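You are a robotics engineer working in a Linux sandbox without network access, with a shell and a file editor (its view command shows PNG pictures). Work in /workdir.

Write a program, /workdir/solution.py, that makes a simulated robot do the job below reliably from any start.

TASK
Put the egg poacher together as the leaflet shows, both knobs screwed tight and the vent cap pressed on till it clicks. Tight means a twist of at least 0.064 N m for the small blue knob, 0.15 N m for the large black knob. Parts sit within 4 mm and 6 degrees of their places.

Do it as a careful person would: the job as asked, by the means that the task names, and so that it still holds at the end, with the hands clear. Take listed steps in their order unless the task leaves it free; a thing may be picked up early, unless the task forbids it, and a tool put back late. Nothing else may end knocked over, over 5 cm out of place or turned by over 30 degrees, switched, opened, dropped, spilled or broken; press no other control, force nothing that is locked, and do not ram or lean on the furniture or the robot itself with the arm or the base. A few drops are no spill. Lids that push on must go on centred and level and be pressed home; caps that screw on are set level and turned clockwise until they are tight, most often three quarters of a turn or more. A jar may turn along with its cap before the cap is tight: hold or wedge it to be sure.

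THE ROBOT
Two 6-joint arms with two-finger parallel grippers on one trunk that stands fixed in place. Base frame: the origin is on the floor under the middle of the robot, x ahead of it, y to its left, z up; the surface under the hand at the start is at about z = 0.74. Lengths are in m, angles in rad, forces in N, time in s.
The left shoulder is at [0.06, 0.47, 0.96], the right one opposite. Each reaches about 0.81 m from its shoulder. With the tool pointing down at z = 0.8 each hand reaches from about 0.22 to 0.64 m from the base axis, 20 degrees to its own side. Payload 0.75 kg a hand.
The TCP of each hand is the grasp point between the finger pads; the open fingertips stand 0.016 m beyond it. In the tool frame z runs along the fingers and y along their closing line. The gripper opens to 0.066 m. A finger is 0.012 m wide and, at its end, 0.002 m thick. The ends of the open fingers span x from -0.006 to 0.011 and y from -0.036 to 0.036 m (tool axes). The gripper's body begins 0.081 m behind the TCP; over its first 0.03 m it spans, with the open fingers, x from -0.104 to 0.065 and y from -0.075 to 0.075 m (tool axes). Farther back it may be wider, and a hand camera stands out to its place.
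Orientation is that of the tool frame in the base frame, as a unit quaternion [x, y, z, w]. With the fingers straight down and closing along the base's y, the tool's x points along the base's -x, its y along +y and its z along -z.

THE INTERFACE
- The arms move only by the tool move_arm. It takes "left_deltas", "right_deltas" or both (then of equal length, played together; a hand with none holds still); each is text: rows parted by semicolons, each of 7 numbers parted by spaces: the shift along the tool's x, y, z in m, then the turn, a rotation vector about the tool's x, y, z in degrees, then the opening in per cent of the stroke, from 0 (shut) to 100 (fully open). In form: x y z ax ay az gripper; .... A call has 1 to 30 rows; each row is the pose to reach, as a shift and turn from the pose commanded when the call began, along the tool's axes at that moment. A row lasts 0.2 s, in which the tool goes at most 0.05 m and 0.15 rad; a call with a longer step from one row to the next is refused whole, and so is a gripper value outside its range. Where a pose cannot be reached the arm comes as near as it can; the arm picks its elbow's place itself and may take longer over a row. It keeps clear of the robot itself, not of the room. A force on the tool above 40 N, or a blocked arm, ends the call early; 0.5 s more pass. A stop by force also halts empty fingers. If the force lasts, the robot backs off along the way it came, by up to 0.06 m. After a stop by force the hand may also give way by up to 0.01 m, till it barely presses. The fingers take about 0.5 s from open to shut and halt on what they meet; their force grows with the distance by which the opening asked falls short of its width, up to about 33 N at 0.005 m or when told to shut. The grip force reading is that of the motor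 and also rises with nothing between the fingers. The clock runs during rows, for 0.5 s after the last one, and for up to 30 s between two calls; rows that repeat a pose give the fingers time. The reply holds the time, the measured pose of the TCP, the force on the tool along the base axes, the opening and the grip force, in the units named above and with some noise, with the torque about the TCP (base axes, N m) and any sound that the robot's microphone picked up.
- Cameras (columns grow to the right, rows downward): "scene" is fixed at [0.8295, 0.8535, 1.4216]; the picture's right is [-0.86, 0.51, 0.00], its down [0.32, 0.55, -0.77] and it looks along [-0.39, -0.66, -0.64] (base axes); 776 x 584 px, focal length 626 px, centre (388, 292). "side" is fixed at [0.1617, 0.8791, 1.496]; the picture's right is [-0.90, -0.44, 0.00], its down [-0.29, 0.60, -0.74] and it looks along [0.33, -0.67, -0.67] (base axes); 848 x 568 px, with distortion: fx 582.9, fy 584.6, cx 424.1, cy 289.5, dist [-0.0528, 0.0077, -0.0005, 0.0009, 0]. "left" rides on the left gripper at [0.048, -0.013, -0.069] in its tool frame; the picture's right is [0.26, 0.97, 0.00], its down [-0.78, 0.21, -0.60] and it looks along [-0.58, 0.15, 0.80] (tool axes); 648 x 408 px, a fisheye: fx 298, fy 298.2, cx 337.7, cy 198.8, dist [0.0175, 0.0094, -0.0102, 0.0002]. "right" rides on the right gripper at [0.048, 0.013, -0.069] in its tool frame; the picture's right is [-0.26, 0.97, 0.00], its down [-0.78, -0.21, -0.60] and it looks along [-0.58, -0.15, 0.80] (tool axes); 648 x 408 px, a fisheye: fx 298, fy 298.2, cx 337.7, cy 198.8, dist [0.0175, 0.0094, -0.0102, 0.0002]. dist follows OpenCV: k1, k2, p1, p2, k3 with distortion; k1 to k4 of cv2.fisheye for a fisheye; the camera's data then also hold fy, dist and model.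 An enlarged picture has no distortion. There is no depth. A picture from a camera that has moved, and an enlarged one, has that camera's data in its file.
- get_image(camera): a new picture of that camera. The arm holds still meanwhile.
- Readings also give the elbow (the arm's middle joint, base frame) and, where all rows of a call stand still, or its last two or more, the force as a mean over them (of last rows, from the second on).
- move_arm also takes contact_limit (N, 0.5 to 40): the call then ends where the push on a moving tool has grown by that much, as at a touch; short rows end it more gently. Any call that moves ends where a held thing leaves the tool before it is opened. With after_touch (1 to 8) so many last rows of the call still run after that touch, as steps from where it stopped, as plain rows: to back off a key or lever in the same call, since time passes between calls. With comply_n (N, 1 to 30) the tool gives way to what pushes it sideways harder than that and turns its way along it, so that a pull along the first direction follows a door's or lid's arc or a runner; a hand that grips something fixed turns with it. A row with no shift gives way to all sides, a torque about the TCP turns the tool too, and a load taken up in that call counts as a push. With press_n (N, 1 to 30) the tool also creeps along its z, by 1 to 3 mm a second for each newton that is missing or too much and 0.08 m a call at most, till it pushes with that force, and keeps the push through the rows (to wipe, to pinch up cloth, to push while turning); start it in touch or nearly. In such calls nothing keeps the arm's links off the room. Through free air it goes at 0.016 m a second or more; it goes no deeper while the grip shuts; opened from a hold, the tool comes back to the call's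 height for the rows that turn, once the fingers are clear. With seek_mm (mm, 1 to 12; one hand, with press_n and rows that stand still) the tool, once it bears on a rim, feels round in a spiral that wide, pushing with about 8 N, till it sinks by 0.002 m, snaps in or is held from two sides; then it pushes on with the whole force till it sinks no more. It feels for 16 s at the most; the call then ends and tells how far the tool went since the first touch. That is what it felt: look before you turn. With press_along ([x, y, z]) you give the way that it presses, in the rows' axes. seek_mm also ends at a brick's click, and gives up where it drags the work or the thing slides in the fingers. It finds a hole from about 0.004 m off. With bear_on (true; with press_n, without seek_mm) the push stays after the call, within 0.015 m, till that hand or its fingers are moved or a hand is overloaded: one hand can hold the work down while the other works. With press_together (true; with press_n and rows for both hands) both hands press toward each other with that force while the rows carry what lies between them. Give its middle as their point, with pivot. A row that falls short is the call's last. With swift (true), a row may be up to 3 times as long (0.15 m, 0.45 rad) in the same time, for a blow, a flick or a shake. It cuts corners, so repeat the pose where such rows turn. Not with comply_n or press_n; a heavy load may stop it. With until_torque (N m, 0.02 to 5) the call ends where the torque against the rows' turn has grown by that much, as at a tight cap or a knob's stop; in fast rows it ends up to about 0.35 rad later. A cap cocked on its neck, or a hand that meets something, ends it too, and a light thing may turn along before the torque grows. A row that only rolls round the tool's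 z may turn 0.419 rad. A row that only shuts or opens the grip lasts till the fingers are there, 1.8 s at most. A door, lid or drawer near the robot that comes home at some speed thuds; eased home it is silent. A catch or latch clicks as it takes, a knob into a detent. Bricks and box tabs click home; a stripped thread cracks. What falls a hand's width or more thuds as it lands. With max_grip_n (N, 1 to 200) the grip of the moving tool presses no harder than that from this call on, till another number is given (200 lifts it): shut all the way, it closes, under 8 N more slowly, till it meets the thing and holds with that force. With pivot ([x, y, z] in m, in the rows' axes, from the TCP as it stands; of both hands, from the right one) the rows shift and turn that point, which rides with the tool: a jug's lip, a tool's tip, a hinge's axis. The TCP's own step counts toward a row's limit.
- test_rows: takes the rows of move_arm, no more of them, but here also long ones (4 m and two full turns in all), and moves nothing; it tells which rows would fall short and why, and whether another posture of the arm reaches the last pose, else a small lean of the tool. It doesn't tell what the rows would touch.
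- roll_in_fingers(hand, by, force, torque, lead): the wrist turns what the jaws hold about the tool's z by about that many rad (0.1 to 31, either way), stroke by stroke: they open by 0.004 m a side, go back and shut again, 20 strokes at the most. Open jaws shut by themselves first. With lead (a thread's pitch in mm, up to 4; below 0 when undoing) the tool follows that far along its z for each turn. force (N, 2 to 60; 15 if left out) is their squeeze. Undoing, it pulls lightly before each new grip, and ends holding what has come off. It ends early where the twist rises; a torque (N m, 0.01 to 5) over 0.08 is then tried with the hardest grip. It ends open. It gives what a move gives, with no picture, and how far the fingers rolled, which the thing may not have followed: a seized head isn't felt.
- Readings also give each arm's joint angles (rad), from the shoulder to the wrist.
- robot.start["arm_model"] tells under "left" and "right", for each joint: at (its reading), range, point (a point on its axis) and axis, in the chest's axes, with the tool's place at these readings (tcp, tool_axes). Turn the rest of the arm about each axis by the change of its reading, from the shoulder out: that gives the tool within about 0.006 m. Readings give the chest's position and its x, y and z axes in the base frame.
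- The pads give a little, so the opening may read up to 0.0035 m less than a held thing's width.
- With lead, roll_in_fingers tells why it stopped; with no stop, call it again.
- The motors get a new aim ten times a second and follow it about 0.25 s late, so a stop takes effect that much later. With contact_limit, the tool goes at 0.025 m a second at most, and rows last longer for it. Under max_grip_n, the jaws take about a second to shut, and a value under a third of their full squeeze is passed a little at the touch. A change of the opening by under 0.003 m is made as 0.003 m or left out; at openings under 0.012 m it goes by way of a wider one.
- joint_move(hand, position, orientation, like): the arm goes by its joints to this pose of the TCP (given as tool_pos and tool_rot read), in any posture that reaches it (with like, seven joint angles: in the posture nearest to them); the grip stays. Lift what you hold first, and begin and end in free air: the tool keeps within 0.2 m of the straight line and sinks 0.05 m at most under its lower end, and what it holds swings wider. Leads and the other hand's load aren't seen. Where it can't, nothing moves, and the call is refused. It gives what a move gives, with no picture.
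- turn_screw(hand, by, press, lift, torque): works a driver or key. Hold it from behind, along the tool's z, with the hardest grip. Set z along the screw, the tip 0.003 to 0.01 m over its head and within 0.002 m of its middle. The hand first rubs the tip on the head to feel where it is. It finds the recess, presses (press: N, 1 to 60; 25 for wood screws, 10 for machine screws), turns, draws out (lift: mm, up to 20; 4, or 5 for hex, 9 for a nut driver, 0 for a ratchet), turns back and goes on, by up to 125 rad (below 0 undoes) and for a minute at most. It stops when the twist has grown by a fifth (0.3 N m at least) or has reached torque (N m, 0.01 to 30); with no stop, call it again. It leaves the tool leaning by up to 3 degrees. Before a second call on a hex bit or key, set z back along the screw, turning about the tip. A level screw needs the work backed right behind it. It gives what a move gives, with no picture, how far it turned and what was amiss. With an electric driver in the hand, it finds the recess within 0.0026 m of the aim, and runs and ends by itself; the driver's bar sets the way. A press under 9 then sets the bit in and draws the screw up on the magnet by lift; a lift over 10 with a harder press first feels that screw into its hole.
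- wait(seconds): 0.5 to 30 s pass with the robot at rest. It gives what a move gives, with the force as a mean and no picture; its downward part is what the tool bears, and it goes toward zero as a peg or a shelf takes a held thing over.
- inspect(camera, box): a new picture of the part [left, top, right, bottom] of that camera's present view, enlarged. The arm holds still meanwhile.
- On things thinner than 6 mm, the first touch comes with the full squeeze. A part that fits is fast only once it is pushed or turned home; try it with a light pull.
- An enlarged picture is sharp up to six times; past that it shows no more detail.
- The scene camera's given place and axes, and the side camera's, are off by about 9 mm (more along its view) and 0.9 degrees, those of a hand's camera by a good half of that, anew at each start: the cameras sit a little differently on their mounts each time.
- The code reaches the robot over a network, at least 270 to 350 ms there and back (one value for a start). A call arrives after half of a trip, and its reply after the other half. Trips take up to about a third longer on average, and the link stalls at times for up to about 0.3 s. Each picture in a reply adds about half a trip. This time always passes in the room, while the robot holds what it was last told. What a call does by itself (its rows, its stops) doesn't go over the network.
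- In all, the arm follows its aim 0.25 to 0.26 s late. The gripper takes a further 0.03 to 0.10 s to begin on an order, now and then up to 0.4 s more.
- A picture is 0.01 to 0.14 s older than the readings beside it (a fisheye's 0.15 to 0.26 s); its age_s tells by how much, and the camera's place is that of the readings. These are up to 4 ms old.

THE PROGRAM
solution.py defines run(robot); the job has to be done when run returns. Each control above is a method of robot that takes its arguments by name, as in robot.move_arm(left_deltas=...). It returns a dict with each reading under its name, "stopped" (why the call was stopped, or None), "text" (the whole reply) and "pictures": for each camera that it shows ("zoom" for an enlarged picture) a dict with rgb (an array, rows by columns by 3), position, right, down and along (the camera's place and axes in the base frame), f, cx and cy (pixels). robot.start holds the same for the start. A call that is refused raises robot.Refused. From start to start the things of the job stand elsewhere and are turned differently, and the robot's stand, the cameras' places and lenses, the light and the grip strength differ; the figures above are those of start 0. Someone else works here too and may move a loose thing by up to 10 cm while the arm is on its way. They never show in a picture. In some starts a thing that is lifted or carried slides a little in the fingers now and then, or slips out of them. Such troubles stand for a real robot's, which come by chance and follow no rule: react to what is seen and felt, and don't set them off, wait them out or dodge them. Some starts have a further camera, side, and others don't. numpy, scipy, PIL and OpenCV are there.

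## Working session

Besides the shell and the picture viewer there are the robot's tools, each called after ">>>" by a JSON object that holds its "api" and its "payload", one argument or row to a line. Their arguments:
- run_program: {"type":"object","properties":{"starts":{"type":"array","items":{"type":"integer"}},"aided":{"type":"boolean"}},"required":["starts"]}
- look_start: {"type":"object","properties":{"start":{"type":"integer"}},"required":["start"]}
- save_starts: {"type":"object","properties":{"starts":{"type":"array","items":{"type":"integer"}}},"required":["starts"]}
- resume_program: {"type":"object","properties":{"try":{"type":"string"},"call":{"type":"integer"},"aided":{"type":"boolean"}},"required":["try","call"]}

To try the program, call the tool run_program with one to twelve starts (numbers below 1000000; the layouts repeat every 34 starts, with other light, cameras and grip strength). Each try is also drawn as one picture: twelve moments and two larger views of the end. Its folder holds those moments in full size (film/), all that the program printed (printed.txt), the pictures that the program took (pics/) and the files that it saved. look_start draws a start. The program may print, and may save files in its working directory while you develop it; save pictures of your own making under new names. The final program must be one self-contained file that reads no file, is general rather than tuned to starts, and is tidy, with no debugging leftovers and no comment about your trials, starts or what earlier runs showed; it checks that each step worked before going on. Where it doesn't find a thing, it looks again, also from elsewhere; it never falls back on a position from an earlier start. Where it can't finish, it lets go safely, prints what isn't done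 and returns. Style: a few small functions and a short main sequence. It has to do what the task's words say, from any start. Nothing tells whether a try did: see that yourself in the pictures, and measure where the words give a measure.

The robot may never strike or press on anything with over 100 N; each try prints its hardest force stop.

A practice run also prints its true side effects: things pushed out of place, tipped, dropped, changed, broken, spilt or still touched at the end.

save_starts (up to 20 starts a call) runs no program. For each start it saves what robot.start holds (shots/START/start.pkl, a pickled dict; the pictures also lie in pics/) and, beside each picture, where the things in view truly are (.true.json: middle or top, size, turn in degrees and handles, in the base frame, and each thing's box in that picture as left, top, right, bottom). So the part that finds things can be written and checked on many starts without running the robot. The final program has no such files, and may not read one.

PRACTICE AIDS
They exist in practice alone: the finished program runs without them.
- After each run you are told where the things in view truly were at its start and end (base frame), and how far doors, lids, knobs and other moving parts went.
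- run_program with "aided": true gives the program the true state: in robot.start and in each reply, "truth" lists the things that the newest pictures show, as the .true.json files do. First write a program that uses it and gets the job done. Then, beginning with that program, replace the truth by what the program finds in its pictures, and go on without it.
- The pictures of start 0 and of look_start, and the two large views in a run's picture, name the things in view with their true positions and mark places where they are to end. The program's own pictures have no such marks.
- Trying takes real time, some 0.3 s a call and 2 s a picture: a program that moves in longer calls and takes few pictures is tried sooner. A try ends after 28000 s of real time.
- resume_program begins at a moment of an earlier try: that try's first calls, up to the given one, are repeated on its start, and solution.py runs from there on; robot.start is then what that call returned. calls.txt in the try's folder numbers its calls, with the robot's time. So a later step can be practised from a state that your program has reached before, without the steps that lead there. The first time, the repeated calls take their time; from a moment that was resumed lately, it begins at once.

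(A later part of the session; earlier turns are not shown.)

```bash
cd /workdir; cat src/a_head.py src/b_vision.py
```

```text
"""Assemble the egg poacher as its leaflet shows.

The pan is drawn to where both hands can work upright. Every part is found and
steered by the hand cameras, which calibrate the arms on the large round parts.
Lengths are in m, except in the part tables, which are in mm.
"""
from contextlib import suppress
from copy import copy
from dataclasses import dataclass

import cv2
import numpy as np
from scipy.ndimage import gaussian_filter1d, maximum_filter1d
from scipy.spatial import ConvexHull
from scipy.spatial.transform import Rotation

MM, DEG = 0.001, np.pi / 180
TABLE = 0.74
PLATFORM = np.array([0.174, 0.835])  # the x of the front and the z of the top of the robot's own platform
AREA = np.array([[0.17, -0.85], [0.83, 0.85]])
UP = np.array([0.0, 0.0, 1.0])
DOWN = np.diag([-1.0, 1.0, -1.0])
STROKE = 0.066

# Contrasts across an outline: weights of the steps in red, green and blue, and of the step's size.
METAL, RIM, BOSS, PALE = (1.6, 0, -1, 0), (1.6, 0, -1.6, 0), (3, -6, 3, 0.4), (0.1, 0.3, 0.7, 0)
DARK, BLACK = (-0.33, -0.33, -0.33, 0), (0.6, -0.3, -1.2, 0)
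YELLOW, RED, BLUE = (0.6, 0.2, -0.8, 0), (0.9, -0.5, -0.4, 0), (-1.3, 0, 1.3, 0)


@dataclass(frozen=True, eq=False)
class Part:
    """A round part: rings of (radius, height), a colour contrast that marks it, and details.

    Holes and discs are (x, y, radius, low, high, colour); lobes make an outline rough.
    """
    name: str
    rings: tuple
    colour: tuple
    height: float
    count: int = 1
    holes: tuple = ()
    discs: tuple = ()
    period: float = 0
    rough: float = 0

    @property
    def radius(self):
        return max(r for r, _ in self.rings) * MM

    @property
    def waist(self):
        return np.mean([z for r, z in self.rings if r * MM == self.radius]) * MM

    def lowest(self, tilt):
        """The height of its lowest point over its origin when it is tilted by this angle."""
        return min(z * np.cos(tilt) - r * np.sin(tilt) for r, z in ((0, 0), *self.rings)) * MM


CUP_HOLES = tuple((56 * np.cos(a), 56 * np.sin(a), 32, 0, 2.5, METAL) for a in np.arange(45, 360, 90) * DEG)
LID_BOSSES = ((0, 0, 7, 54, 54, BOSS), (56, 0, 10, 48.5, 48.5, BOSS))
PAN = Part("pan", ((104, 62),), RIM, 62, period=360 * DEG)
CARRIER = Part("carrier", ((98, 1), (98, 2.5)), METAL, 22.5, holes=CUP_HOLES, period=90 * DEG)
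LID = Part("lid", ((104, 10.5),), RIM, 62, discs=LID_BOSSES, period=360 * DEG)
CUP = Part("cup", ((17, 0), (25, 8), (35, 26), (35, 29)), YELLOW, 49, count=4,
           holes=((0, 0, 28.4, 29, 29, PALE),), period=360 * DEG)
COLLAR = Part("collar", ((25, 0), (25, 7.3), (24.3, 8)), BLACK, 8)
BLUE_KNOB = Part("blue knob", ((8.5, 0), (11.6, 7), (11.6, 18.7), (9.8, 21)), BLUE, 21, rough=0.7)
BLACK_KNOB = Part("black knob", ((11, 0), (17.1, 14), (17.1, 26.5), (14.9, 29)), BLACK, 29, rough=0.8)
CAP = Part("vent cap", ((9, 0), (9, 15), (6.8, 16.8)), RED, 17)
VENT = Part("vent", ((10, 42.5), (10, 48.5)), BOSS, 56.5, discs=((0, 0, 10, 48.5, 48.5, BOSS),), rough=0.7)
LARGE = (PAN, CARRIER, LID)
SMALL = (CUP, COLLAR, BLUE_KNOB, BLACK_KNOB, CAP)
TIPPY = (BLUE_KNOB, BLACK_KNOB, CAP)


class Failure(Exception):
    """A step that could not be done."""


# ---------------------------------------------------------------- geometry

def rot(vector):
    return cv2.Rodrigues(np.asarray(vector, float))[0]


def rotvec(matrix):
    return Rotation.from_matrix(matrix).as_rotvec()


def frame(position, axes=np.eye(3)):
    pose = np.eye(4)
    pose[:3, :3], pose[:3, 3] = axes, position
    return pose


def upright(xy, z, yaw=0.0):
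    return frame([xy[0], xy[1], z], rot(yaw * UP))


def tilted(yaw, tilt):
    return rot(yaw * UP) @ rot([0, tilt, 0])


def resting(part, xy, yaw, tilt, level=TABLE):
    """The pose of a part that rests at a level with its waist over `xy` and its axis tilted toward `yaw`."""
    return frame(np.r_[xy, level - part.lowest(tilt)] - heading(yaw) * np.sin(tilt) * part.waist, tilted(yaw, tilt))


def lifted(pose, height):
    return frame(pose[:3, 3] + height * UP, pose[:3, :3])


def backed(pose, distance):
    return pose @ frame(-distance * UP)


def inverse(pose):
    return frame(-pose[:3, :3].T @ pose[:3, 3], pose[:3, :3].T)


def apply(pose, points):
    return points @ pose[:3, :3].T + pose[:3, 3]


def nudged(pose, twist):
    return frame(pose[:3, 3] + twist[:3], rot(twist[3:]) @ pose[:3, :3])


def twist_between(pose, goal):
    return np.r_[goal[:3, 3] - pose[:3, 3], rotvec(goal[:3, :3] @ pose[:3, :3].T)]


def shift_matrix(lever):
    """Maps a twist to the same motion about a point that lies `lever` away."""
    matrix = np.eye(6)
    matrix[:3, 3:] = np.cross(lever, np.eye(3))
    return matrix


def heading(angle):
    return np.stack([np.cos(angle), np.sin(angle), 0 * angle], -1)


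def bearing(vector):
    return np.arctan2(vector[1], vector[0])


def wrap(angle, period=2 * np.pi):
    return (angle + period / 2) % period - period / 2


def norm(vector):
    return np.linalg.norm(vector, axis=-1)


def by_platform(point):
    return point[0] < PLATFORM[0] + 0.08


# ---------------------------------------------------------------- vision

YAWS = np.arange(0, 360, 3) * DEG


class View:
    """A hand-camera picture with its colours scaled so that the table is white."""

    def __init__(self, picture, white):
        self.lens = picture
        self.rgb = cv2.GaussianBlur(picture["rgb"].astype(np.float32), (0, 0), 0.8) / white
        self.free = (cv2.blur(picture["rgb"], (5, 5)).max(2) > 8).astype(np.uint8)
        self.free = cv2.erode(self.free, np.ones((7, 7)), borderValue=0)
        self.camera = np.eye(4)
        self.spread = np.zeros((6, 6))

    def pixels(self, points):
        lens, ray = self.lens, apply(inverse(self.camera), points)
        off_axis = np.hypot(ray[..., 0], ray[..., 1]) + 1e-12
        angle = np.minimum(np.arctan2(off_axis, ray[..., 2]), 1.5)
        scale = angle * np.polyval([*lens["dist"][::-1], 1], angle ** 2) / off_axis
        return ray[..., :2] * scale[..., None] * [lens["f"], lens["fy"]] + [lens["cx"] - 0.5, lens["cy"] - 0.5]

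    def within(self, pose):
        """The same view for points that are given in the frame of this pose."""
        view = copy(self)
        view.camera = inverse(pose) @ self.camera
        return view

    def sample(self, pixels, image=None):
        image = self.rgb if image is None else image
        return cv2.remap(image, pixels.astype(np.float32), None, cv2.INTER_LINEAR)

    def colours(self, points):
        """The colours at a table of points, and which of them show."""
        pixels = self.pixels(points)
        return self.sample(pixels), self.sample(pixels, self.free)

    def hide_part(self, part, pose):
        around = heading(np.arange(0, 360, 15) * DEG)
        rings = (*part.rings, (part.rings[-1][0], part.height))
        self.hide(apply(pose, np.vstack([r * around + z * UP for r, z in rings]) * MM))

    def hide(self, points, margin=5):
        """Ignore the part of the picture that the hull of these points covers."""
        hull = cv2.convexHull(self.pixels(points).round().astype(np.int32))
        cv2.fillConvexPoly(self.free, hull, 0)
        cv2.polylines(self.free, [hull], True, 0, 2 * margin)


def circle_edges(rings, colour, eye, count, centre=(0, 0), hole=False):
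    """Points, tangents and colours of the silhouette of stacked rings; the part lies to their left."""
    rings, centre = np.array(rings) * MM, np.r_[centre, 0] * MM
    out = heading(np.linspace(0, 2 * np.pi, count, endpoint=False))
    scale = eye[2] / (eye[2] - rings[:, 1])
    support = (rings[:, 0] + (out @ (centre - eye))[:, None]) * scale
    ring = rings[support.argmin(1) if hole else support.argmax(1)]
    points = centre + out * ring[:, :1] + UP * ring[:, 1:]
    return points, np.cross(UP, out) * (-1 if hole else 1), np.tile(colour, (count, 1))


def hull_edges(rings, colour, eye, count):
    """The same for stacked rings that are seen from the side or from below."""
    points = np.vstack([r * heading(YAWS[::2]) + z * UP for r, z in rings]) * MM
    back, across = eye / norm(eye), np.linalg.svd(eye[None])[2][1]
    flat = (points - eye) @ np.c_[across, np.cross(back, across)] / ((eye - points) @ back)[:, None]
    corners = ConvexHull(flat).vertices
    corners = np.r_[corners, corners[0]]
    length = np.r_[0, np.cumsum(norm(np.diff(flat[corners], axis=0)))]
    border = np.transpose([np.interp(np.linspace(0, length[-1], 2 * count + 1), length, axis) for axis in points[corners].T])
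    tangents = np.diff(border[::2], axis=0)
    return border[1::2], tangents / norm(tangents)[:, None], np.tile(colour, (count, 1))


def outline(part, view, pose, rings=True, details=True):
    """A part's edges as this view sees them, in the part's frame; the details off its axis need its true yaw."""
    eye = apply(inverse(pose), view.camera[:3, 3])
    colour = DARK if part.colour is BLACK and pose[2, 3] > TABLE + 0.04 else part.colour
    sideways = part in (CUP, *TIPPY) and eye[2] < 0.5 * norm(eye)
    edges = [(hull_edges if sideways else circle_edges)(part.rings, colour, eye, 120 if part in LARGE else 48)] * rings
    for x, y, r, low, high, colour in part.holes + part.discs:
        if (details or x == y == 0) and not sideways:
            edges.append(circle_edges(((r, low), (r, high)), colour, eye, 28, (x, y), bool(part.holes)))
    return [np.vstack(column) for column in zip(*edges)]


def edge_profiles(view, edges, pose, reach, grain=1.0):
    """Contrast across each edge point at offsets up to `reach` grains of so many px, and the offsets' Jacobian."""
    points, tangents = apply(pose, edges[0]), edges[1] @ pose[:3, :3].T
    at = view.pixels(points)
    along = view.pixels(points + 1e-5 * tangents) - at
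    along /= norm(along)[:, None] + 1e-12
    normal = along[:, ::-1] * [-1, 1]
    slope = np.stack([((view.pixels(points + 1e-5 * axis) - at) * normal).sum(1) for axis in np.eye(3)], 1) / 1e-5
    jacobian = np.hstack([slope, np.cross(points - pose[:3, 3], slope)]) / grain
    line = at[:, None] + grain * np.arange(-reach - 1.5, reach + 1.6, 0.5)[:, None] * normal[:, None]
    rgb = np.mean([view.sample(line + grain * side * along[:, None]) for side in (-1.5, 0, 1.5)], 0)
    step = rgb[:, :-6] - rgb[:, 6:]
    contrast = (np.dstack([step, norm(step)]) * edges[2][:, None]).sum(2)
    free = view.sample(line, view.free)[:, 3:-3] > 0
    return contrast * free, jacobian, free[:, 2 * reach]


def search_twist(contrast, jacobian, start, spread, rng):
    """The twist within the prior that puts the most edge points on a contrast."""
    reach = contrast.shape[1] // 2
    evidence = np.clip(contrast / 0.2, 0, 1)
    weight, rows = np.linalg.inv(spread), np.arange(len(jacobian))
    scatter = np.linalg.inv(weight + jacobian.T @ jacobian / len(rows) * (4 / reach) ** 2)
    best = np.zeros(6)
    for blur in reach * np.array([0.2, 0.14, 0.1, 0.07, 0.05, 0.03, 0.02]):
        table = gaussian_filter1d(maximum_filter1d(evidence, int(blur) + 1), blur / 2 + 0.5)
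        table[:, [0, -1]] = 0
        trials = best + rng.standard_normal((600, 6)) @ np.linalg.cholesky(scatter).T
        column = np.clip(np.rint(2 * trials @ jacobian.T) + reach, 0, 2 * reach).astype(int)
        score = table[rows, column].sum(1) - ((trials + start) @ weight * (trials + start)).sum(1) / 2
        elite = trials[np.argsort(score)[-20:]]
        best, scatter = elite[-8:].mean(0), np.cov(elite.T) + 0.15 * scatter
    return best


@dataclass
class Fit:
    """Where a part was seen, how surely, and the share of its outline that showed and matched."""
    pose: np.ndarray
    spread: np.ndarray
    shown: float
    match: float
    distance: float

    @property
    def xy(self):
        return self.pose[:2, 3]

    @property
    def yaw(self):
        return bearing(self.pose[:, 0])

    @property
    def quality(self):
        return self.match ** 2 * self.shown * 0.25 / max(self.distance, 0.25)


def fit_edges(view, model, guess, spread, reach, rough=0.0):
    """Fit model(pose) -> edges, which are true within `rough`, to the picture from a guess with this covariance."""
    pose, rng = guess, np.random.default_rng(0)
    grain = max(1, rough * view.lens["f"] / norm(guess[:3, 3] - view.camera[:3, 3]))
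    reach = max(4, int(reach / grain))
    while reach > 3:
        contrast, jacobian, _ = edge_profiles(view, model(pose), pose, reach, grain)
        pose = nudged(pose, search_twist(contrast, jacobian, twist_between(guess, pose), spread, rng))
        reach //= 3
    weight, offsets = np.linalg.inv(spread), np.arange(-3, 3.1, 0.5)
    for softness in (1.5, 1.0, 0.7, 0.6):
        contrast, jacobian, shown = edge_profiles(view, model(pose), pose, 3, grain)
        peak = contrast[:, 1:-1].argmax(1) + 1
        before, top, after = (contrast[np.arange(len(peak)), peak + k] for k in (-1, 0, 1))
        miss = offsets[peak] + (after - before) / (4 * (2 * top - before - after) + 1e-9)
        found = (top > 0.05) & (top >= after) & (top >= before) & (before * after > 0)
        miss = np.where(found, miss, 0)
        trust = found * np.clip(top / 0.15, 0, 1) / (1 + (miss / softness) ** 2) ** 2
        normal = jacobian.T * trust @ jacobian + weight
        pull = jacobian.T @ (trust * miss) - weight @ twist_between(guess, pose)
        pose = nudged(pose, np.linalg.solve(normal, pull))
    match = (trust * shown).sum() / (shown.sum() + 1e-9)
    return Fit(pose, np.linalg.inv(normal), shown.mean(), match, norm(pose[:3, 3] - view.camera[:3, 3]))


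def fit_part(view, part, guess, slack, details=True, doubt=0):
    """Fit a part that lies within about `slack` of the guess, as high and as tilted but for a covariance of doubt."""
    shift = shift_matrix(guess[:3, 3] - view.camera[:3, 3])
    spread = shift @ view.spread @ shift.T + np.diag([slack, slack, MM, 0.004, 0.004, 0.1]) ** 2 + doubt
    blur = 2.5 * np.sqrt(slack ** 2 + spread[2, 2] / 2) * view.lens["f"] / norm(guess[:3, 3] - view.camera[:3, 3])
    return fit_edges(view, lambda pose: outline(part, view, pose, True, details), guess, spread, min(blur, 30), part.rough * MM)


def likeness(part, rgb):
    """How much each colour looks like the part (0 to 1)."""
    red, green, blue = np.moveaxis(np.log(rgb + 0.03), -1, 0)
    warmth, tint, light = red - blue, green - (red + blue) / 2, rgb.mean(-1)
    metal = ((warmth + 0.02) / 0.08, (0.02 - tint) / 0.015)
    black = ((0.85 - light) / 0.3 + np.maximum(warmth, 0) / 0.2, (0.8 - abs(warmth)) / 0.3)
    tests = {
        PAN: metal, CARRIER: metal, COLLAR: black, BLACK_KNOB: black,
        CUP: ((green - blue) / 0.5, (warmth - 0.3) / 0.5),
        CAP: ((red - green - 0.1) / 0.5, -tint / 0.15),
        BLUE_KNOB: ((-warmth - 0.2) / 0.25, (light - 0.15) / 0.1),
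        LID: ((tint + 0.012) / 0.02, (0.17 - abs(warmth - 0.18)) / 0.04)}
    return np.clip(np.minimum(*tests[part]), 0, 1)


def candidates(view, part, box, height):
    """Places in the box that a ring of the part's contrast surrounds."""
    cell = min(part.radius / 4, 4 * MM)
    span = int(1.5 * part.radius / cell)
    axes = [np.arange(low - span * cell, high + (span + 1) * cell, cell) for low, high in box.T]
    grid = np.stack(np.broadcast_arrays(*np.ix_(*axes), height + part.waist), -1)
    pixels = view.pixels(grid)
    level = view.rgb @ np.float32(METAL[:3]) * 4 if part in LARGE else likeness(part, view.rgb)
    slope = np.array(np.gradient(cv2.GaussianBlur(view.sample(pixels, level), (0, 0), 0.8)))
    slope *= cv2.erode(view.sample(pixels, view.free), np.ones((3, 3))) / (np.hypot(*slope) + 0.12)
    offset = np.mgrid[-span:span + 1, -span:span + 1] * cell
    ring = np.exp(-((np.hypot(*offset) - part.radius) / (1.4 * cell)) ** 2)
    score = sum(cv2.filter2D(slope[k], -1, -offset[k] / part.radius * ring / ring.sum()) for k in (0, 1))
    score, grid = score[span:-span, span:-span], grid[span:-span, span:-span]
    peaks = (score == cv2.dilate(score, np.ones((span, span)))) & (score > 0.12) & (norm(grid - view.camera[:3, 3]) < 0.6)
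    return grid[peaks][np.argsort(-score[peaks])][:part.count + 2, :2]


def filling(view, part, pose):
    """How well the colours inside the outline suit the part."""
    shares = (0.2, 0.93) if part is CARRIER else (0.5, 0.7)
    points = np.multiply.outer(shares, heading(np.arange(0, 360, 15) * DEG)) * part.radius + UP * part.waist
    rgb, free = view.colours(apply(pose, points))
    return (likeness(part, rgb) * free).sum() / (free.sum() + 1)


def spun(points):
    """The points at each of the trial yaws."""
    return np.array([points @ rot(-yaw * UP) for yaw in YAWS])


def detail_votes(view, part, origin):
    """For each yaw, how well the part's holes or discs lie on contrasts."""
    points, tangents, colours = outline(part, view, frame(origin), rings=False)
    edges = np.vstack(spun(points)), np.vstack(spun(tangents)), np.tile(colours, (len(YAWS), 1))
    contrast, _, shown = edge_profiles(view, edges, frame(origin), 2)
    evidence = np.where(shown, np.clip(contrast.max(1) / 0.2, 0, 1) - 0.3, 0).reshape(len(YAWS), -1)
    return (evidence - np.median(evidence, 0)).mean(1) * 2


def handle_votes(view, origin):
    """For each yaw, how much the picture shows a grey bar, less blue than its sides, where the pan's handle would be."""
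    axis = origin + spun(np.array([[x, 0, 40] for x in range(130, 240, 8)]) * MM)
    across = np.cross(heading(YAWS)[:, None], view.camera[:3, 3] - axis)
    across /= norm(across)[..., None]
    rgb, free = map(np.array, zip(*(view.colours(axis + offset * MM * across) for offset in (-5, 5, -19, 19))))
    blueness = np.log(rgb + 0.05) @ [-0.9, 0.3, 0.7]
    ridge = np.clip((blueness[2:] - blueness[:2]).min(0) / 0.08, -0.5, 1) - 0.25
    votes = (np.where(likeness(CUP, rgb[:2]).max(0) < 0.2, ridge, -0.5) * free.min(0)).mean(1)
    return maximum_filter1d(votes, 3, mode="wrap").clip(-0.1)


def tab_votes(view, origin):
    """For each yaw, how well the picture suits a cup's tab there: steps at its sides, yellow beyond the flange."""
    eye = view.camera[:3, 3] - origin
    if eye[2] < 0.06:
        return np.zeros(len(YAWS))

    def on_flange(spots):
        local = spun(np.array(spots) * MM)
        return eye + (local - eye) * (eye[2] - 29 * MM) / (eye[2] - local[..., 2:])

    profile = [(31.5, z) for z in range(30, 47, 4)] + [(30.5, 48), (32.5, 48)]
    sides = on_flange([[x, y, z] for y in (-9, 9) for x, z in profile])
    turn = max(norm(eye) / 6.3, 0.048) * UP
    (one, one_free), (other, other_free) = (view.colours(origin + sides @ rot(side * turn)) for side in (-1, 1))
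    steps = np.clip(norm(one - other) / (0.075 * norm(one + other) + 0.02), 0, 1) - 0.25
    face = on_flange([[31.5, y, z] for y in np.arange(-7.5, 8, 2.5) for z in (39, 44, 48)])
    rgb, free = view.colours(origin + face)
    yellow = (norm(face[..., :2]) > 36.5 * MM) * (likeness(CUP, rgb) - 0.5)
    return (steps * one_free * other_free).mean(1) + (yellow * free).mean(1)


def vent_votes(view, origin):
    """For each yaw, how well the picture suits the lid's vent there: an even disc unlike the glass and its stub."""
    middle = origin + spun(np.array([[56, 0, 48.5]]) * MM)
    around = heading(np.arange(0, 360, 22.5) * DEG)
    stub = np.vstack([1.5 * around[::4] + z * UP for z in (1, 4, 7)])
    disc, disc_free = view.colours(middle + 7.5 * MM * around)
    own = np.median(disc, 1, keepdims=True)

    def unlike(spots, usual):
        rgb, free = view.colours(middle + spots * MM)
        difference = norm((rgb - own) @ np.array([[0.2, -1.5, 1.2], [0.2, 3, 0], [0.2, -1.5, -1.2]]))
        return ((np.clip(difference / 0.15, 0, 1) - usual) * free).mean(1)

    glassy = np.clip(np.log(own[:, 0] + 0.03) @ [-0.5, 1, -0.5] / 0.03, -0.3, 1)
    votes = unlike(12.5 * around, 0.5) - unlike(7.5 * around, 0.2) + 0.6 * unlike(stub, 0.5) - (1 + glassy) / 2
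    return maximum_filter1d((votes + detail_votes(view, LID, origin)) * disc_free.mean(1), 3, mode="wrap").clip(-0.1)


def yaw_votes(view, part, origin):
    if part is CARRIER:
        return detail_votes(view, part, origin)
    return {CUP: tab_votes, LID: vent_votes, PAN: handle_votes}[part](view, origin)


def elected(votes):
    """The yaw that the votes point to."""
    smooth = gaussian_filter1d(votes, 1.5, mode="wrap")
    near = abs(wrap(YAWS - YAWS[smooth.argmax()])) < 20 * DEG
    floor = 0.6 * smooth.max() + 0.4 * smooth[near].min()
    return bearing(near * np.maximum(smooth - floor, 0) @ heading(YAWS))


def end_vote(view, part, pose):
    """How well the end that faces the camera suits the pose (-1 to 1): the foot has a bore, the top has none."""
    eye = apply(inverse(pose), view.camera[:3, 3])
    points = np.multiply.outer((1.5, 6.3), heading(YAWS[::10])) + UP * (part.height if eye[2] > 0 else 0)
    inner, outer = view.colours(apply(pose, points * MM))[0].mean((1, 2)) + 0.02
    return np.clip(abs(np.log(outer / inner)) / 0.15 - 1, -1, 1) * np.clip(-3 * eye[2] / norm(eye), -1, 1)


def lid_vote(view, pose):
    """How well the inside of a rim suits the lid rather than the pan: it is all tinted and has a boss."""
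    boss = edge_profiles(view, outline(LID, view, pose, False, False), pose, 2)[0].max(1)
    points = np.multiply.outer((26, 47, 68, 83), heading(YAWS[::3])) + 30 * UP
    rgb, free = view.colours(apply(pose, points * MM))
    clear = (np.log(rgb + 0.03) @ [-0.5, 1, -0.5] < -0.016) * free
    return 4 * np.clip(boss / 0.2, 0, 1).mean() - 1.5 - 5 * clear.sum() / (free.sum() + 1)


def fit_views(views, part, pose, doubt):
    """Fit a part to several views in turn; returns its pose and how well that suits them."""
    merit, shown, slack = 0, 0, 5 * MM
    for view in views:
        fit = fit_part(view, part, pose, slack, False, doubt)
        pose, doubt, slack = fit.pose, fit.spread, MM / 2
        vote = end_vote(view, part, pose) if part in TIPPY else lid_vote(view, pose) if part is LID else 0
        merit += fit.match * fit.shown * (1 + 0.4 * vote)
        shown += fit.shown
    return pose, merit / max(shown, 2)


def find(view, part, box=AREA, height=TABLE, bare=True):
    """Well-matching fits of the part standing inside the box, best first. A bare part shows its own colour."""
    fits = []
    for xy in candidates(view, part, box, height):
        if bare and filling(view, part, upright(xy, height)) < 0.2:
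            continue
        fit = fit_part(view, part, upright(xy, height), 8 * MM if part in LARGE else 4 * MM, False)
        if part in (CARRIER, LID):
            yaw = elected(yaw_votes(view, part, fit.pose[:3, 3]))
            fit = fit_part(view, part, upright(fit.xy, height, yaw), 3 * MM)
        fresh = all(norm(fit.xy - other.xy) > part.radius for other in fits)
        if fresh and fit.match > 0.25 and fit.shown > 0.45 and (not bare or filling(view, part, fit.pose) + fit.match / 3 > 0.45):
            fits.append(fit)
    return sorted(fits, key=lambda fit: -fit.match)


def find_large(view):
    """The pan, carrier and lid as far as this view shows them clearly."""
    found = {}
    fits = [(part, fit) for part in LARGE for fit in find(view, part)[:1] if fit.match > 0.4]
    for part, fit in sorted(fits, key=lambda pair: -pair[1].match):
        if all(norm(fit.xy - other.xy) > 0.16 for other in found.values()):
            found[part] = fit
    return found


def bare_table(view, points):
    """Which of these points show the table's own colour."""
    rgb, free = view.colours(points)
    red, green, blue = np.moveaxis(np.log(rgb + 0.03), -1, 0)
    return (abs(red - blue + 0.04) < 0.15) & (abs(green - (red + blue) / 2) < 0.04) & (green > -0.7) & (free > 0)


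def credit(view, part, fit):
    """How much a fit counts, by its outline, its colours and the bare table round it."""
    around = np.r_[fit.xy, TABLE] + np.multiply.outer(part.radius + np.array([0.008, 0.018]), heading(YAWS[::5]))
    return fit.quality * filling(view, part, fit.pose) * (0.1 + bare_table(view, around).mean())


def finger_corners(opening, side, length):
    """A finger's cross-section at this distance behind its tip, in the tool frame."""
    tip = np.array([[-1.4, 0, 15.8], [8.4, 0, 15.8], [8.4, 1.9, 15.8], [-1.4, 1.9, 15.8]]) * MM
    taper = np.array([[-0.35, 0.093, -1], [0.2, 0.093, -1], [0.203, 0.425, -1], [-0.2, 0.425, -1]])
    return (tip + length * taper + [0, opening / 2, 0]) * [1, side, 1]


def finger_edges(opening):
    """The fingers' silhouette as the hand camera sees it."""
    points, tangents = [], []
    for side in (-1, 1):
        tip, root = finger_corners(opening, side, 0), finger_corners(opening, side, 0.03)
        for start, end, count in ((root[0], tip[0], 14), (tip[0], tip[1], 8), (tip[2], root[2], 14)):
            points.append(np.linspace(start, end, count + 4)[2:-2])
            tangents.append(np.tile(side * (start - end) / norm(end - start), (count, 1)))
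    return np.vstack(points), np.vstack(tangents), np.tile(DARK, (len(np.vstack(points)), 1))
```

```bash
cd /workdir; cat src/c_arm.py
```

```text
# ---------------------------------------------------------------- arms

JOINTS = [0, 1, 3, 4, 5, 6]
ROLL = 2.85
STIFFNESS = np.array([250, 250, 250, 100, 145, 25])
HOLD = np.array([0, -15, -4, 0, 0, 0]) * 1e-3  # the command's lead over the joints at the start and after a stop
ERROR_SIZE = np.array([15, 25, 35, 50, 50, 40, 0.7, 0.3, 0.5, 6, 6, 6, 2, 2, 3]) * 1e-3


class Arm:
    """One arm with its hand camera.

    `error` holds what the readings don't tell: six joint offsets, the camera's
    offset on its mount and a shift of the base. Poses are true poses throughout.
    """

    def __init__(self, robot, name):
        self.robot, self.name, start = robot, name, robot.start
        model, picture = start["arm_model"][name], start["pictures"][name]
        self.zero, self.limits = np.array(model["at"])[JOINTS], np.array(model["range"])[JOINTS]
        self.pivots = np.array(model["point"])[JOINTS] + start["chest position"]
        self.axes = np.array(model["axis"])[JOINTS]
        self.axes /= norm(self.axes)[:, None]
        self.shoulder = self.pivots[1]
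        self.rest = frame(np.add(model["tcp"], start["chest position"]), rot(rotvec(np.transpose(model["tool_axes"]))))
        self.stated_mount = self.mount = inverse(self.rest) @ camera_pose(picture)
        self.q, self.command, self.sag = self.zero.copy(), self.zero + HOLD, np.zeros(6)
        self.reading, self.asked, self.heard = start, STROKE, ""
        self.load, self.held = None, np.eye(4)
        self.clockwise = np.eye(6)[5] * np.sign(self.axes[5] @ self.rest[:3, 2])
        self.white = table_colour(picture["rgb"])
        self.error, self.sightings, self.landmarks, self.mount_match = np.zeros(15), [], {}, 0
        at_tool = np.c_[self.chain(self.q)[1][:3], np.zeros((3, 9))] / (6 * MM)
        self.prior = np.diag(ERROR_SIZE ** -2.0) + at_tool.T @ at_tool
        self.error_spread = np.linalg.inv(self.prior)
        self.calibrate_mount(picture)

    def read(self, key):
        return np.array(self.reading[f"{self.name}_{key}"])

    # -- kinematics

    def chain(self, q):
        """The tool pose and its Jacobian at these joint angles."""
        motion, axes, pivots = np.eye(4), [], []
        for axis, pivot, angle in zip(self.axes, self.pivots, q - self.zero):
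            axes.append(motion[:3, :3] @ axis)
            pivots.append(apply(motion, pivot))
            turn = rot(axis * angle)
            motion = motion @ frame(pivot - turn @ pivot, turn)
        pose = motion @ self.rest
        return pose, np.hstack([np.cross(axes, pose[:3, 3] - pivots), axes]).T

    def true_chain(self, q):
        pose, jacobian = self.chain(q + self.error[:6])
        pose[:3, 3] += self.error[12:]
        return pose, jacobian

    @property
    def tool(self):
        return self.true_chain(self.q)[0]

    def reach(self, q):
        return norm(self.chain(q)[0][:2, 3] - self.shoulder[:2])

    def play(self, q):
        """How far each joint's command can go to and fro before friction lets the joint follow."""
        return np.array([4, 18 + 44 * self.reach(q), 16, 5, 8, 8]) * 1e-3

    def holding(self, q):
        """The command that bears the arm's weight at these joint angles, in the middle of the play."""
        return q + np.array([0, -40 * self.reach(q), -8, 0, 0, 0]) * 1e-3 + self.sag

    def solve(self, goal, q=None, spare=0.2):
        """Joint angles for a tool pose, or None where it is out of reach with so much bend to spare."""
        if norm(backed(goal, 0.2)[:3, 3] - self.shoulder) > 0.62:
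            return None
        if q is None:
            swing = -bearing(goal[:3, 3] - self.shoulder)
            q = np.array([swing, 0.7, 1.3, 0, 1.1, wrap(swing + bearing(-goal[:3, 0]))])
        for _ in range(20):
            pose, jacobian = self.true_chain(q)
            miss = twist_between(pose, goal)
            if abs(miss).max() < 1e-5:
                q = np.r_[q[:5], np.clip(wrap(q[5]), -3, 3)]
                inside = (q > self.limits[:, 0] + 0.03) & (q < self.limits[:, 1] - 0.03)
                return q if inside.all() and q[2] > 0.1 + spare and q[4] > 0.05 + spare / 2 else None
            step = np.linalg.solve(jacobian.T @ jacobian + 1e-7 * np.eye(6), jacobian.T @ miss)
            q = q + step * min(1, 0.4 / abs(step).max())
        return None

    def solve_all(self, goals):
        """Joint angles for all these poses, or None unless there is room for corrections at each."""
        joints = []
        for goal in goals:
            joints.append(self.solve(goal))
            if joints[-1] is None or abs(joints[-1][5]) > ROLL:
                return None
        return np.array(joints)

    def must_solve(self, goal, q=None):
        q = self.solve(goal, q, spare=0)
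        if q is None:
            raise Failure(f"a pose is out of the {self.name} arm's reach")
        return q

    def outward(self, point):
        """The way to look and to lean at a point: away from the shoulder, but toward the platform next to that."""
        return np.pi if by_platform(point) else bearing(point[:2] - self.shoulder[:2])

    def leaning(self, point, yaw, lean):
        """The tool pose at a point: camera looking toward `yaw`, fingers leaning outward."""
        across = np.cross(heading(self.outward(point)), UP)
        return frame(point, rot(across * lean) @ rot(yaw * UP) @ DOWN)

    def reaching(self, point, yaw):
        """The most upright reachable pose at a point."""
        for lean in np.arange(0, 55, 3) * DEG:
            pose = self.leaning(point, yaw, lean)
            if self.solve(pose) is not None:
                return pose
        raise Failure(f"a place is out of the {self.name} arm's reach")

    # -- motion

    def send(self, commands, opening=None, **options):
        """Play joint commands as rows and take in the reply."""
        self.asked = self.asked if opening is None else opening
        origin = inverse(self.chain(self.command)[0])
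        poses = [origin @ self.chain(command)[0] for command in commands]
        rows = [np.r_[pose[:3, 3], rotvec(pose[:3, :3]) / DEG, 100 * self.asked / STROKE] for pose in poses]
        steps = np.array([twist_between(a, b) for a, b in zip([np.eye(4)] + poses, poses)])
        if norm(steps[:, :3]).max() > 0.048 or norm(steps[:, 3:]).max() > 0.145:
            options["swift"] = True
        options[f"{self.name}_deltas"] = ";".join(" ".join(f"{value:.5f}" for value in row) for row in rows)
        try:
            reply = self.robot.move_arm(**options)
        except self.robot.Refused as refusal:
            raise Failure(f"a move was refused ({refusal})") from refusal
        self.command = commands[-1].copy()
        self.take_in(reply)

    def take_in(self, reply):
        self.reading, self.heard = reply, self.heard + reply.get("heard", "")
        q = self.read("joint angles")[JOINTS]
        pose, jacobian = self.chain(q)
        gain = np.linalg.solve(jacobian[:3] @ jacobian[:3].T + 0.03 * np.eye(3), jacobian[:3]).T
        self.q = q + gain @ (self.read("tool_pos") - pose[:3, 3])
        if reply["stopped"] or "out of reach" in reply["text"]:
            self.command = self.q + HOLD

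    def follow(self, path, opening=None, learn=0.03):
        """Run a joint path, leading each joint by its play; correct the sag by up to `learn` from the result."""
        for first in range(0, len(path), 30):
            rows = path[first:first + 30]
            half, before, commands = self.play(rows[-1]) / 2, self.q, []
            lead = np.clip(self.command - self.holding(self.q), -half, half)
            for previous, q in zip([self.q] + rows, rows):
                lead = np.where(abs(q - previous) > 3e-4, np.sign(q - previous) * half, lead)
                commands.append(self.holding(q) + lead)
            self.send(commands, opening)
            if self.reading["stopped"]:
                raise Failure(f"the {self.name} arm was stopped: {self.reading['stopped']}")
            lag = self.command - self.holding(self.q)
            sliding = (abs(self.q - before) > 2e-3) & (abs(lead) >= half)
            self.sag = self.sag + np.clip(lag - np.where(sliding, lead, np.clip(lag, -half, half)), -learn, learn)

    def move(self, *goals, opening=None, speed=1.0):
        """Go through these tool poses in straight lines, more gently with a load."""
        shift, turn = np.multiply((0.032, 0.09) if self.load else (0.045, 0.25), speed)
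        path = [self.q]
        for goal in goals:
            start, end = path[-1], self.must_solve(goal)
            origin, jacobian = self.true_chain(start)
            swing = max(abs(end - start).max(), norm(jacobian[3:] @ (end - start)))
            size = max(norm(goal[:3, 3] - origin[:3, 3]) / shift, swing / turn)
            for t in np.linspace(0, 1, int(size + 2.5) + 1)[1:]:
                share = t * t * (2.5 - 1.5 * t) if size > 2 else t * (2 - t)
                q = start + share * (end - start)
                on_line = frame(origin[:3, 3] + share * (goal[:3, 3] - origin[:3, 3]), self.true_chain(q)[0][:3, :3])
                exact = self.solve(on_line, q)
                path.append(q if exact is None else exact)
        self.follow(path[1:], opening)

    def raised(self, pose, height):
        """The pose lifted to this height, and drawn in toward the shoulder if need be."""
        pose = lifted(pose, max(0, height - pose[2, 3]))
        inward = -heading(bearing(pose[:3, 3] - self.shoulder))
        for distance in np.cumsum(np.arange(30)) * MM:
            drawn = frame(pose[:3, 3] + distance * inward, pose[:3, :3])
            if self.solve(drawn) is not None:
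                return drawn
        return pose

    def travel(self, goal, height=TABLE + 0.17, opening=None):
        """Go to a pose by way of a safe height."""
        far = norm(goal[:2, 3] - self.tool[:2, 3]) > 0.01
        ends = [self.raised(pose, height) for pose in (self.tool, goal) if far and pose[2, 3] < height - 0.01]
        self.move(*ends, goal, opening=opening)

    def trim(self, goal, learn=0.005):
        """A short, exact move that leaves elbow and forearm still where they are nearly right."""
        q = self.solve(goal, self.q, spare=0)
        q = self.q.copy() if q is None else q
        still = [j for j in (2, 3) if abs(q[j] - self.q[j]) < 0.016]
        q[still] = self.q[still]
        pose, jacobian = self.true_chain(q)
        slope, miss = jacobian[np.ix_([0, 1, 2, 5], [0, 1, 4, 5])], twist_between(pose, goal)[[0, 1, 2, 5]]
        q[[0, 1, 4, 5]] += np.linalg.solve(slope.T @ slope + 5e-4 * np.eye(4), slope.T @ miss)
        self.follow([self.q + share * (q - self.q) for share in (0.6, 0.9, 1, 1)], learn=learn)

    def settle(self, goal, tolerance=MM):
        """Trim until the tool is there, or in the end nearly so. What holds it back for good is not taken for sag."""
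        sag = self.sag
        for extra in np.array([0, 0, 0, 0.5, 1, 1.5]) * MM:
            miss = twist_between(self.tool, goal)
            if norm(miss[:3] * [1, 1, 0.5]) < tolerance + extra and norm(miss[3:]) < 1.5 * DEG:
                return
            (self.trim if norm(miss[:3]) < 0.04 and norm(miss[3:]) < 8 * DEG else self.move)(goal)
        self.sag = (sag + self.sag) / 2

    def grip(self, opening):
        self.send([self.command], opening)
        return float(self.read("opening"))

    def glide(self, change, rows, **options):
        """Change the joint command evenly; True if it ran without a stop."""
        self.send([self.command + change * share for share in np.linspace(0, 1, rows + 1)[1:]], **options)
        return not self.reading["stopped"]

    def roll(self, angle, **options):
        """Turn the hand clockwise by this angle, or as far as it goes; True if it ran without a stop."""
        now = self.q @ self.clockwise
        return self.glide(self.clockwise * (np.clip(now + angle, -ROLL, ROLL) - now), 30, **options)

    def bear(self, newtons):
        """Make the soft arm press straight down with about this force; with none, its joints rest where they are."""
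        push = self.true_chain(self.q)[1][2] * -newtons / STIFFNESS
        push[1] += np.sign(push[1]) * self.play(self.q)[1] / 2
        self.glide(self.holding(self.q) + push - self.command, 2 + int(newtons / 5))

    def stir(self, middle, width):
        """Feel round this shift in widening loops, by waist and wrist alone; they go both ways, so that nothing rolls along."""
        angles = np.interp(range(30), (1, 7, 21, 28), (0, 5.3, -6, 0))
        spiral = heading(angles)[:, :2] * np.r_[0, np.linspace(0.4, 1, 27), 0.3, 0][:, None] * width
        changes = np.zeros((30, 6))
        changes[:, [0, 4]] = np.linalg.solve(self.true_chain(self.q)[1][:2, [0, 4]], (middle + spiral).T).T
        self.send(self.command + changes + np.sign(np.diff(changes, axis=0, prepend=0)) * self.play(self.q) / 2)

    # -- camera and calibration

    def camera(self, q):
        """The true camera pose and its Jacobian with respect to `error`."""
        tool, jacobian = self.true_chain(q)
        pose = tool @ nudged(np.eye(4), self.error[6:12]) @ self.mount
        at_tool = np.hstack([jacobian, np.kron(np.eye(2), tool[:3, :3]), np.eye(6, 3)])
        return pose, shift_matrix(pose[:3, 3] - tool[:3, 3]) @ at_tool

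    def drift(self, picture):
        """How far the tool had gone on from its last reading when a picture was taken."""
        return twist_between(self.chain(self.q)[0], camera_pose(picture) @ inverse(self.stated_mount))

    def look(self):
        """A view from the hand camera, taken again if the arm was still coming to rest."""
        for _ in range(3):
            picture = self.robot.get_image(camera=self.name)["pictures"][self.name]
            if norm(self.drift(picture) * np.repeat([1, 0.25], 3)) < 3.2 * MM:
                break
            self.take_in(self.robot.wait(seconds=0.5))
        if self.mount_match < 0.7 and not self.load:
            self.calibrate_mount(picture)
        return self.view_of(picture)

    def view_of(self, picture):
        self.q = self.q + np.linalg.solve(self.chain(self.q)[1], self.drift(picture))
        view = View(picture, self.white)
        view.q, view.opening = self.q, float(self.read("opening"))
        self.place_view(view)
        for side in (-1, 1):
            corners = [finger_corners(view.opening, side, length) for length in (*np.arange(0, 0.09, 0.01), 0.11)]
            view.hide(apply(self.tool, np.vstack(corners)), 3)
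        return view

    def place_view(self, view):
        view.camera, jacobian = self.camera(view.q)
        view.spread = jacobian @ self.error_spread @ jacobian.T + np.diag([MM] * 3 + [0.004] * 3) ** 2

    def calibrate_mount(self, picture):
        """Find the camera's true place on the hand from the fingers' silhouette."""
        guess = inverse(self.stated_mount)
        shift = shift_matrix(guess[:3, 3])
        spread = shift @ np.diag([3.5 * MM, 3.5 * MM, 7 * MM, 0.008, 0.008, 0.008]) ** 2 @ shift.T
        edges = finger_edges(float(self.read("opening")))
        fit = fit_edges(View(picture, self.white), lambda _: edges, guess, spread, 45)
        if fit.match > self.mount_match:
            self.mount, self.mount_match = inverse(fit.pose), fit.match

    def note(self, view, fit, landmark, height):
        """Keep the sighting of a level part at a known height."""
        spread = fit.spread[:5, :5] * 4 + np.diag([1.2 * MM, 1.2 * MM, 0.8 * MM, 0.004, 0.004]) ** 2
        self.sightings.append((view.q, inverse(view.camera) @ fit.pose, np.linalg.inv(spread), landmark, height))

    def calibrate(self):
        """Estimate `error` anew from all the sightings."""
        places = {}
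        for _ in range(6):
            terms = []
            for q, seen, weight, mark, z in self.sightings:
                camera, jacobian = self.camera(q)
                pose = camera @ seen
                miss = np.r_[pose[:3, 3] - [*places.setdefault(mark, pose[:2, 3]), z], np.cross(UP, pose[:3, 2])[:2]]
                terms.append((mark, miss, (shift_matrix(pose[:3, 3] - camera[:3, 3]) @ jacobian)[:5], weight))
            marks = list(places)
            normal = np.eye(15 + 2 * len(marks))
            normal[:15, :15] = self.prior
            pull = np.r_[-self.prior @ self.error, np.zeros(2 * len(marks))]
            for mark, miss, jacobian, weight in terms:
                full = np.c_[jacobian, -np.kron([other == mark for other in marks], np.eye(5, 2))]
                weight = weight / (1 + miss @ weight @ miss / 15)
                normal += full.T @ weight @ full
                pull -= full.T @ weight @ miss
            step = np.linalg.solve(normal, pull)
            self.error = self.error + step[:15]
            places = {mark: places[mark] + shift for mark, shift in zip(marks, step[15:].reshape(-1, 2))}
        self.error_spread, self.landmarks = np.linalg.inv(normal)[:15, :15], places


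def camera_pose(picture):
    return frame(picture["position"], rot(rotvec(np.transpose([picture[key] for key in ("right", "down", "along")]))))


def table_colour(rgb):
    colours = cv2.blur(rgb, (5, 5))[::4, ::4].reshape(-1, 3).astype(np.float32) + 1
    warmth = np.log(colours[:, 0] / colours[:, 2])
    bluish = (warmth < np.percentile(warmth, 25)) & (colours[:, 1] > 60)
    near = abs(warmth - np.median(warmth[bluish]) - 0.02) < 0.07
    return np.median(colours[near & (colours[:, 1] > 60)], 0)
```

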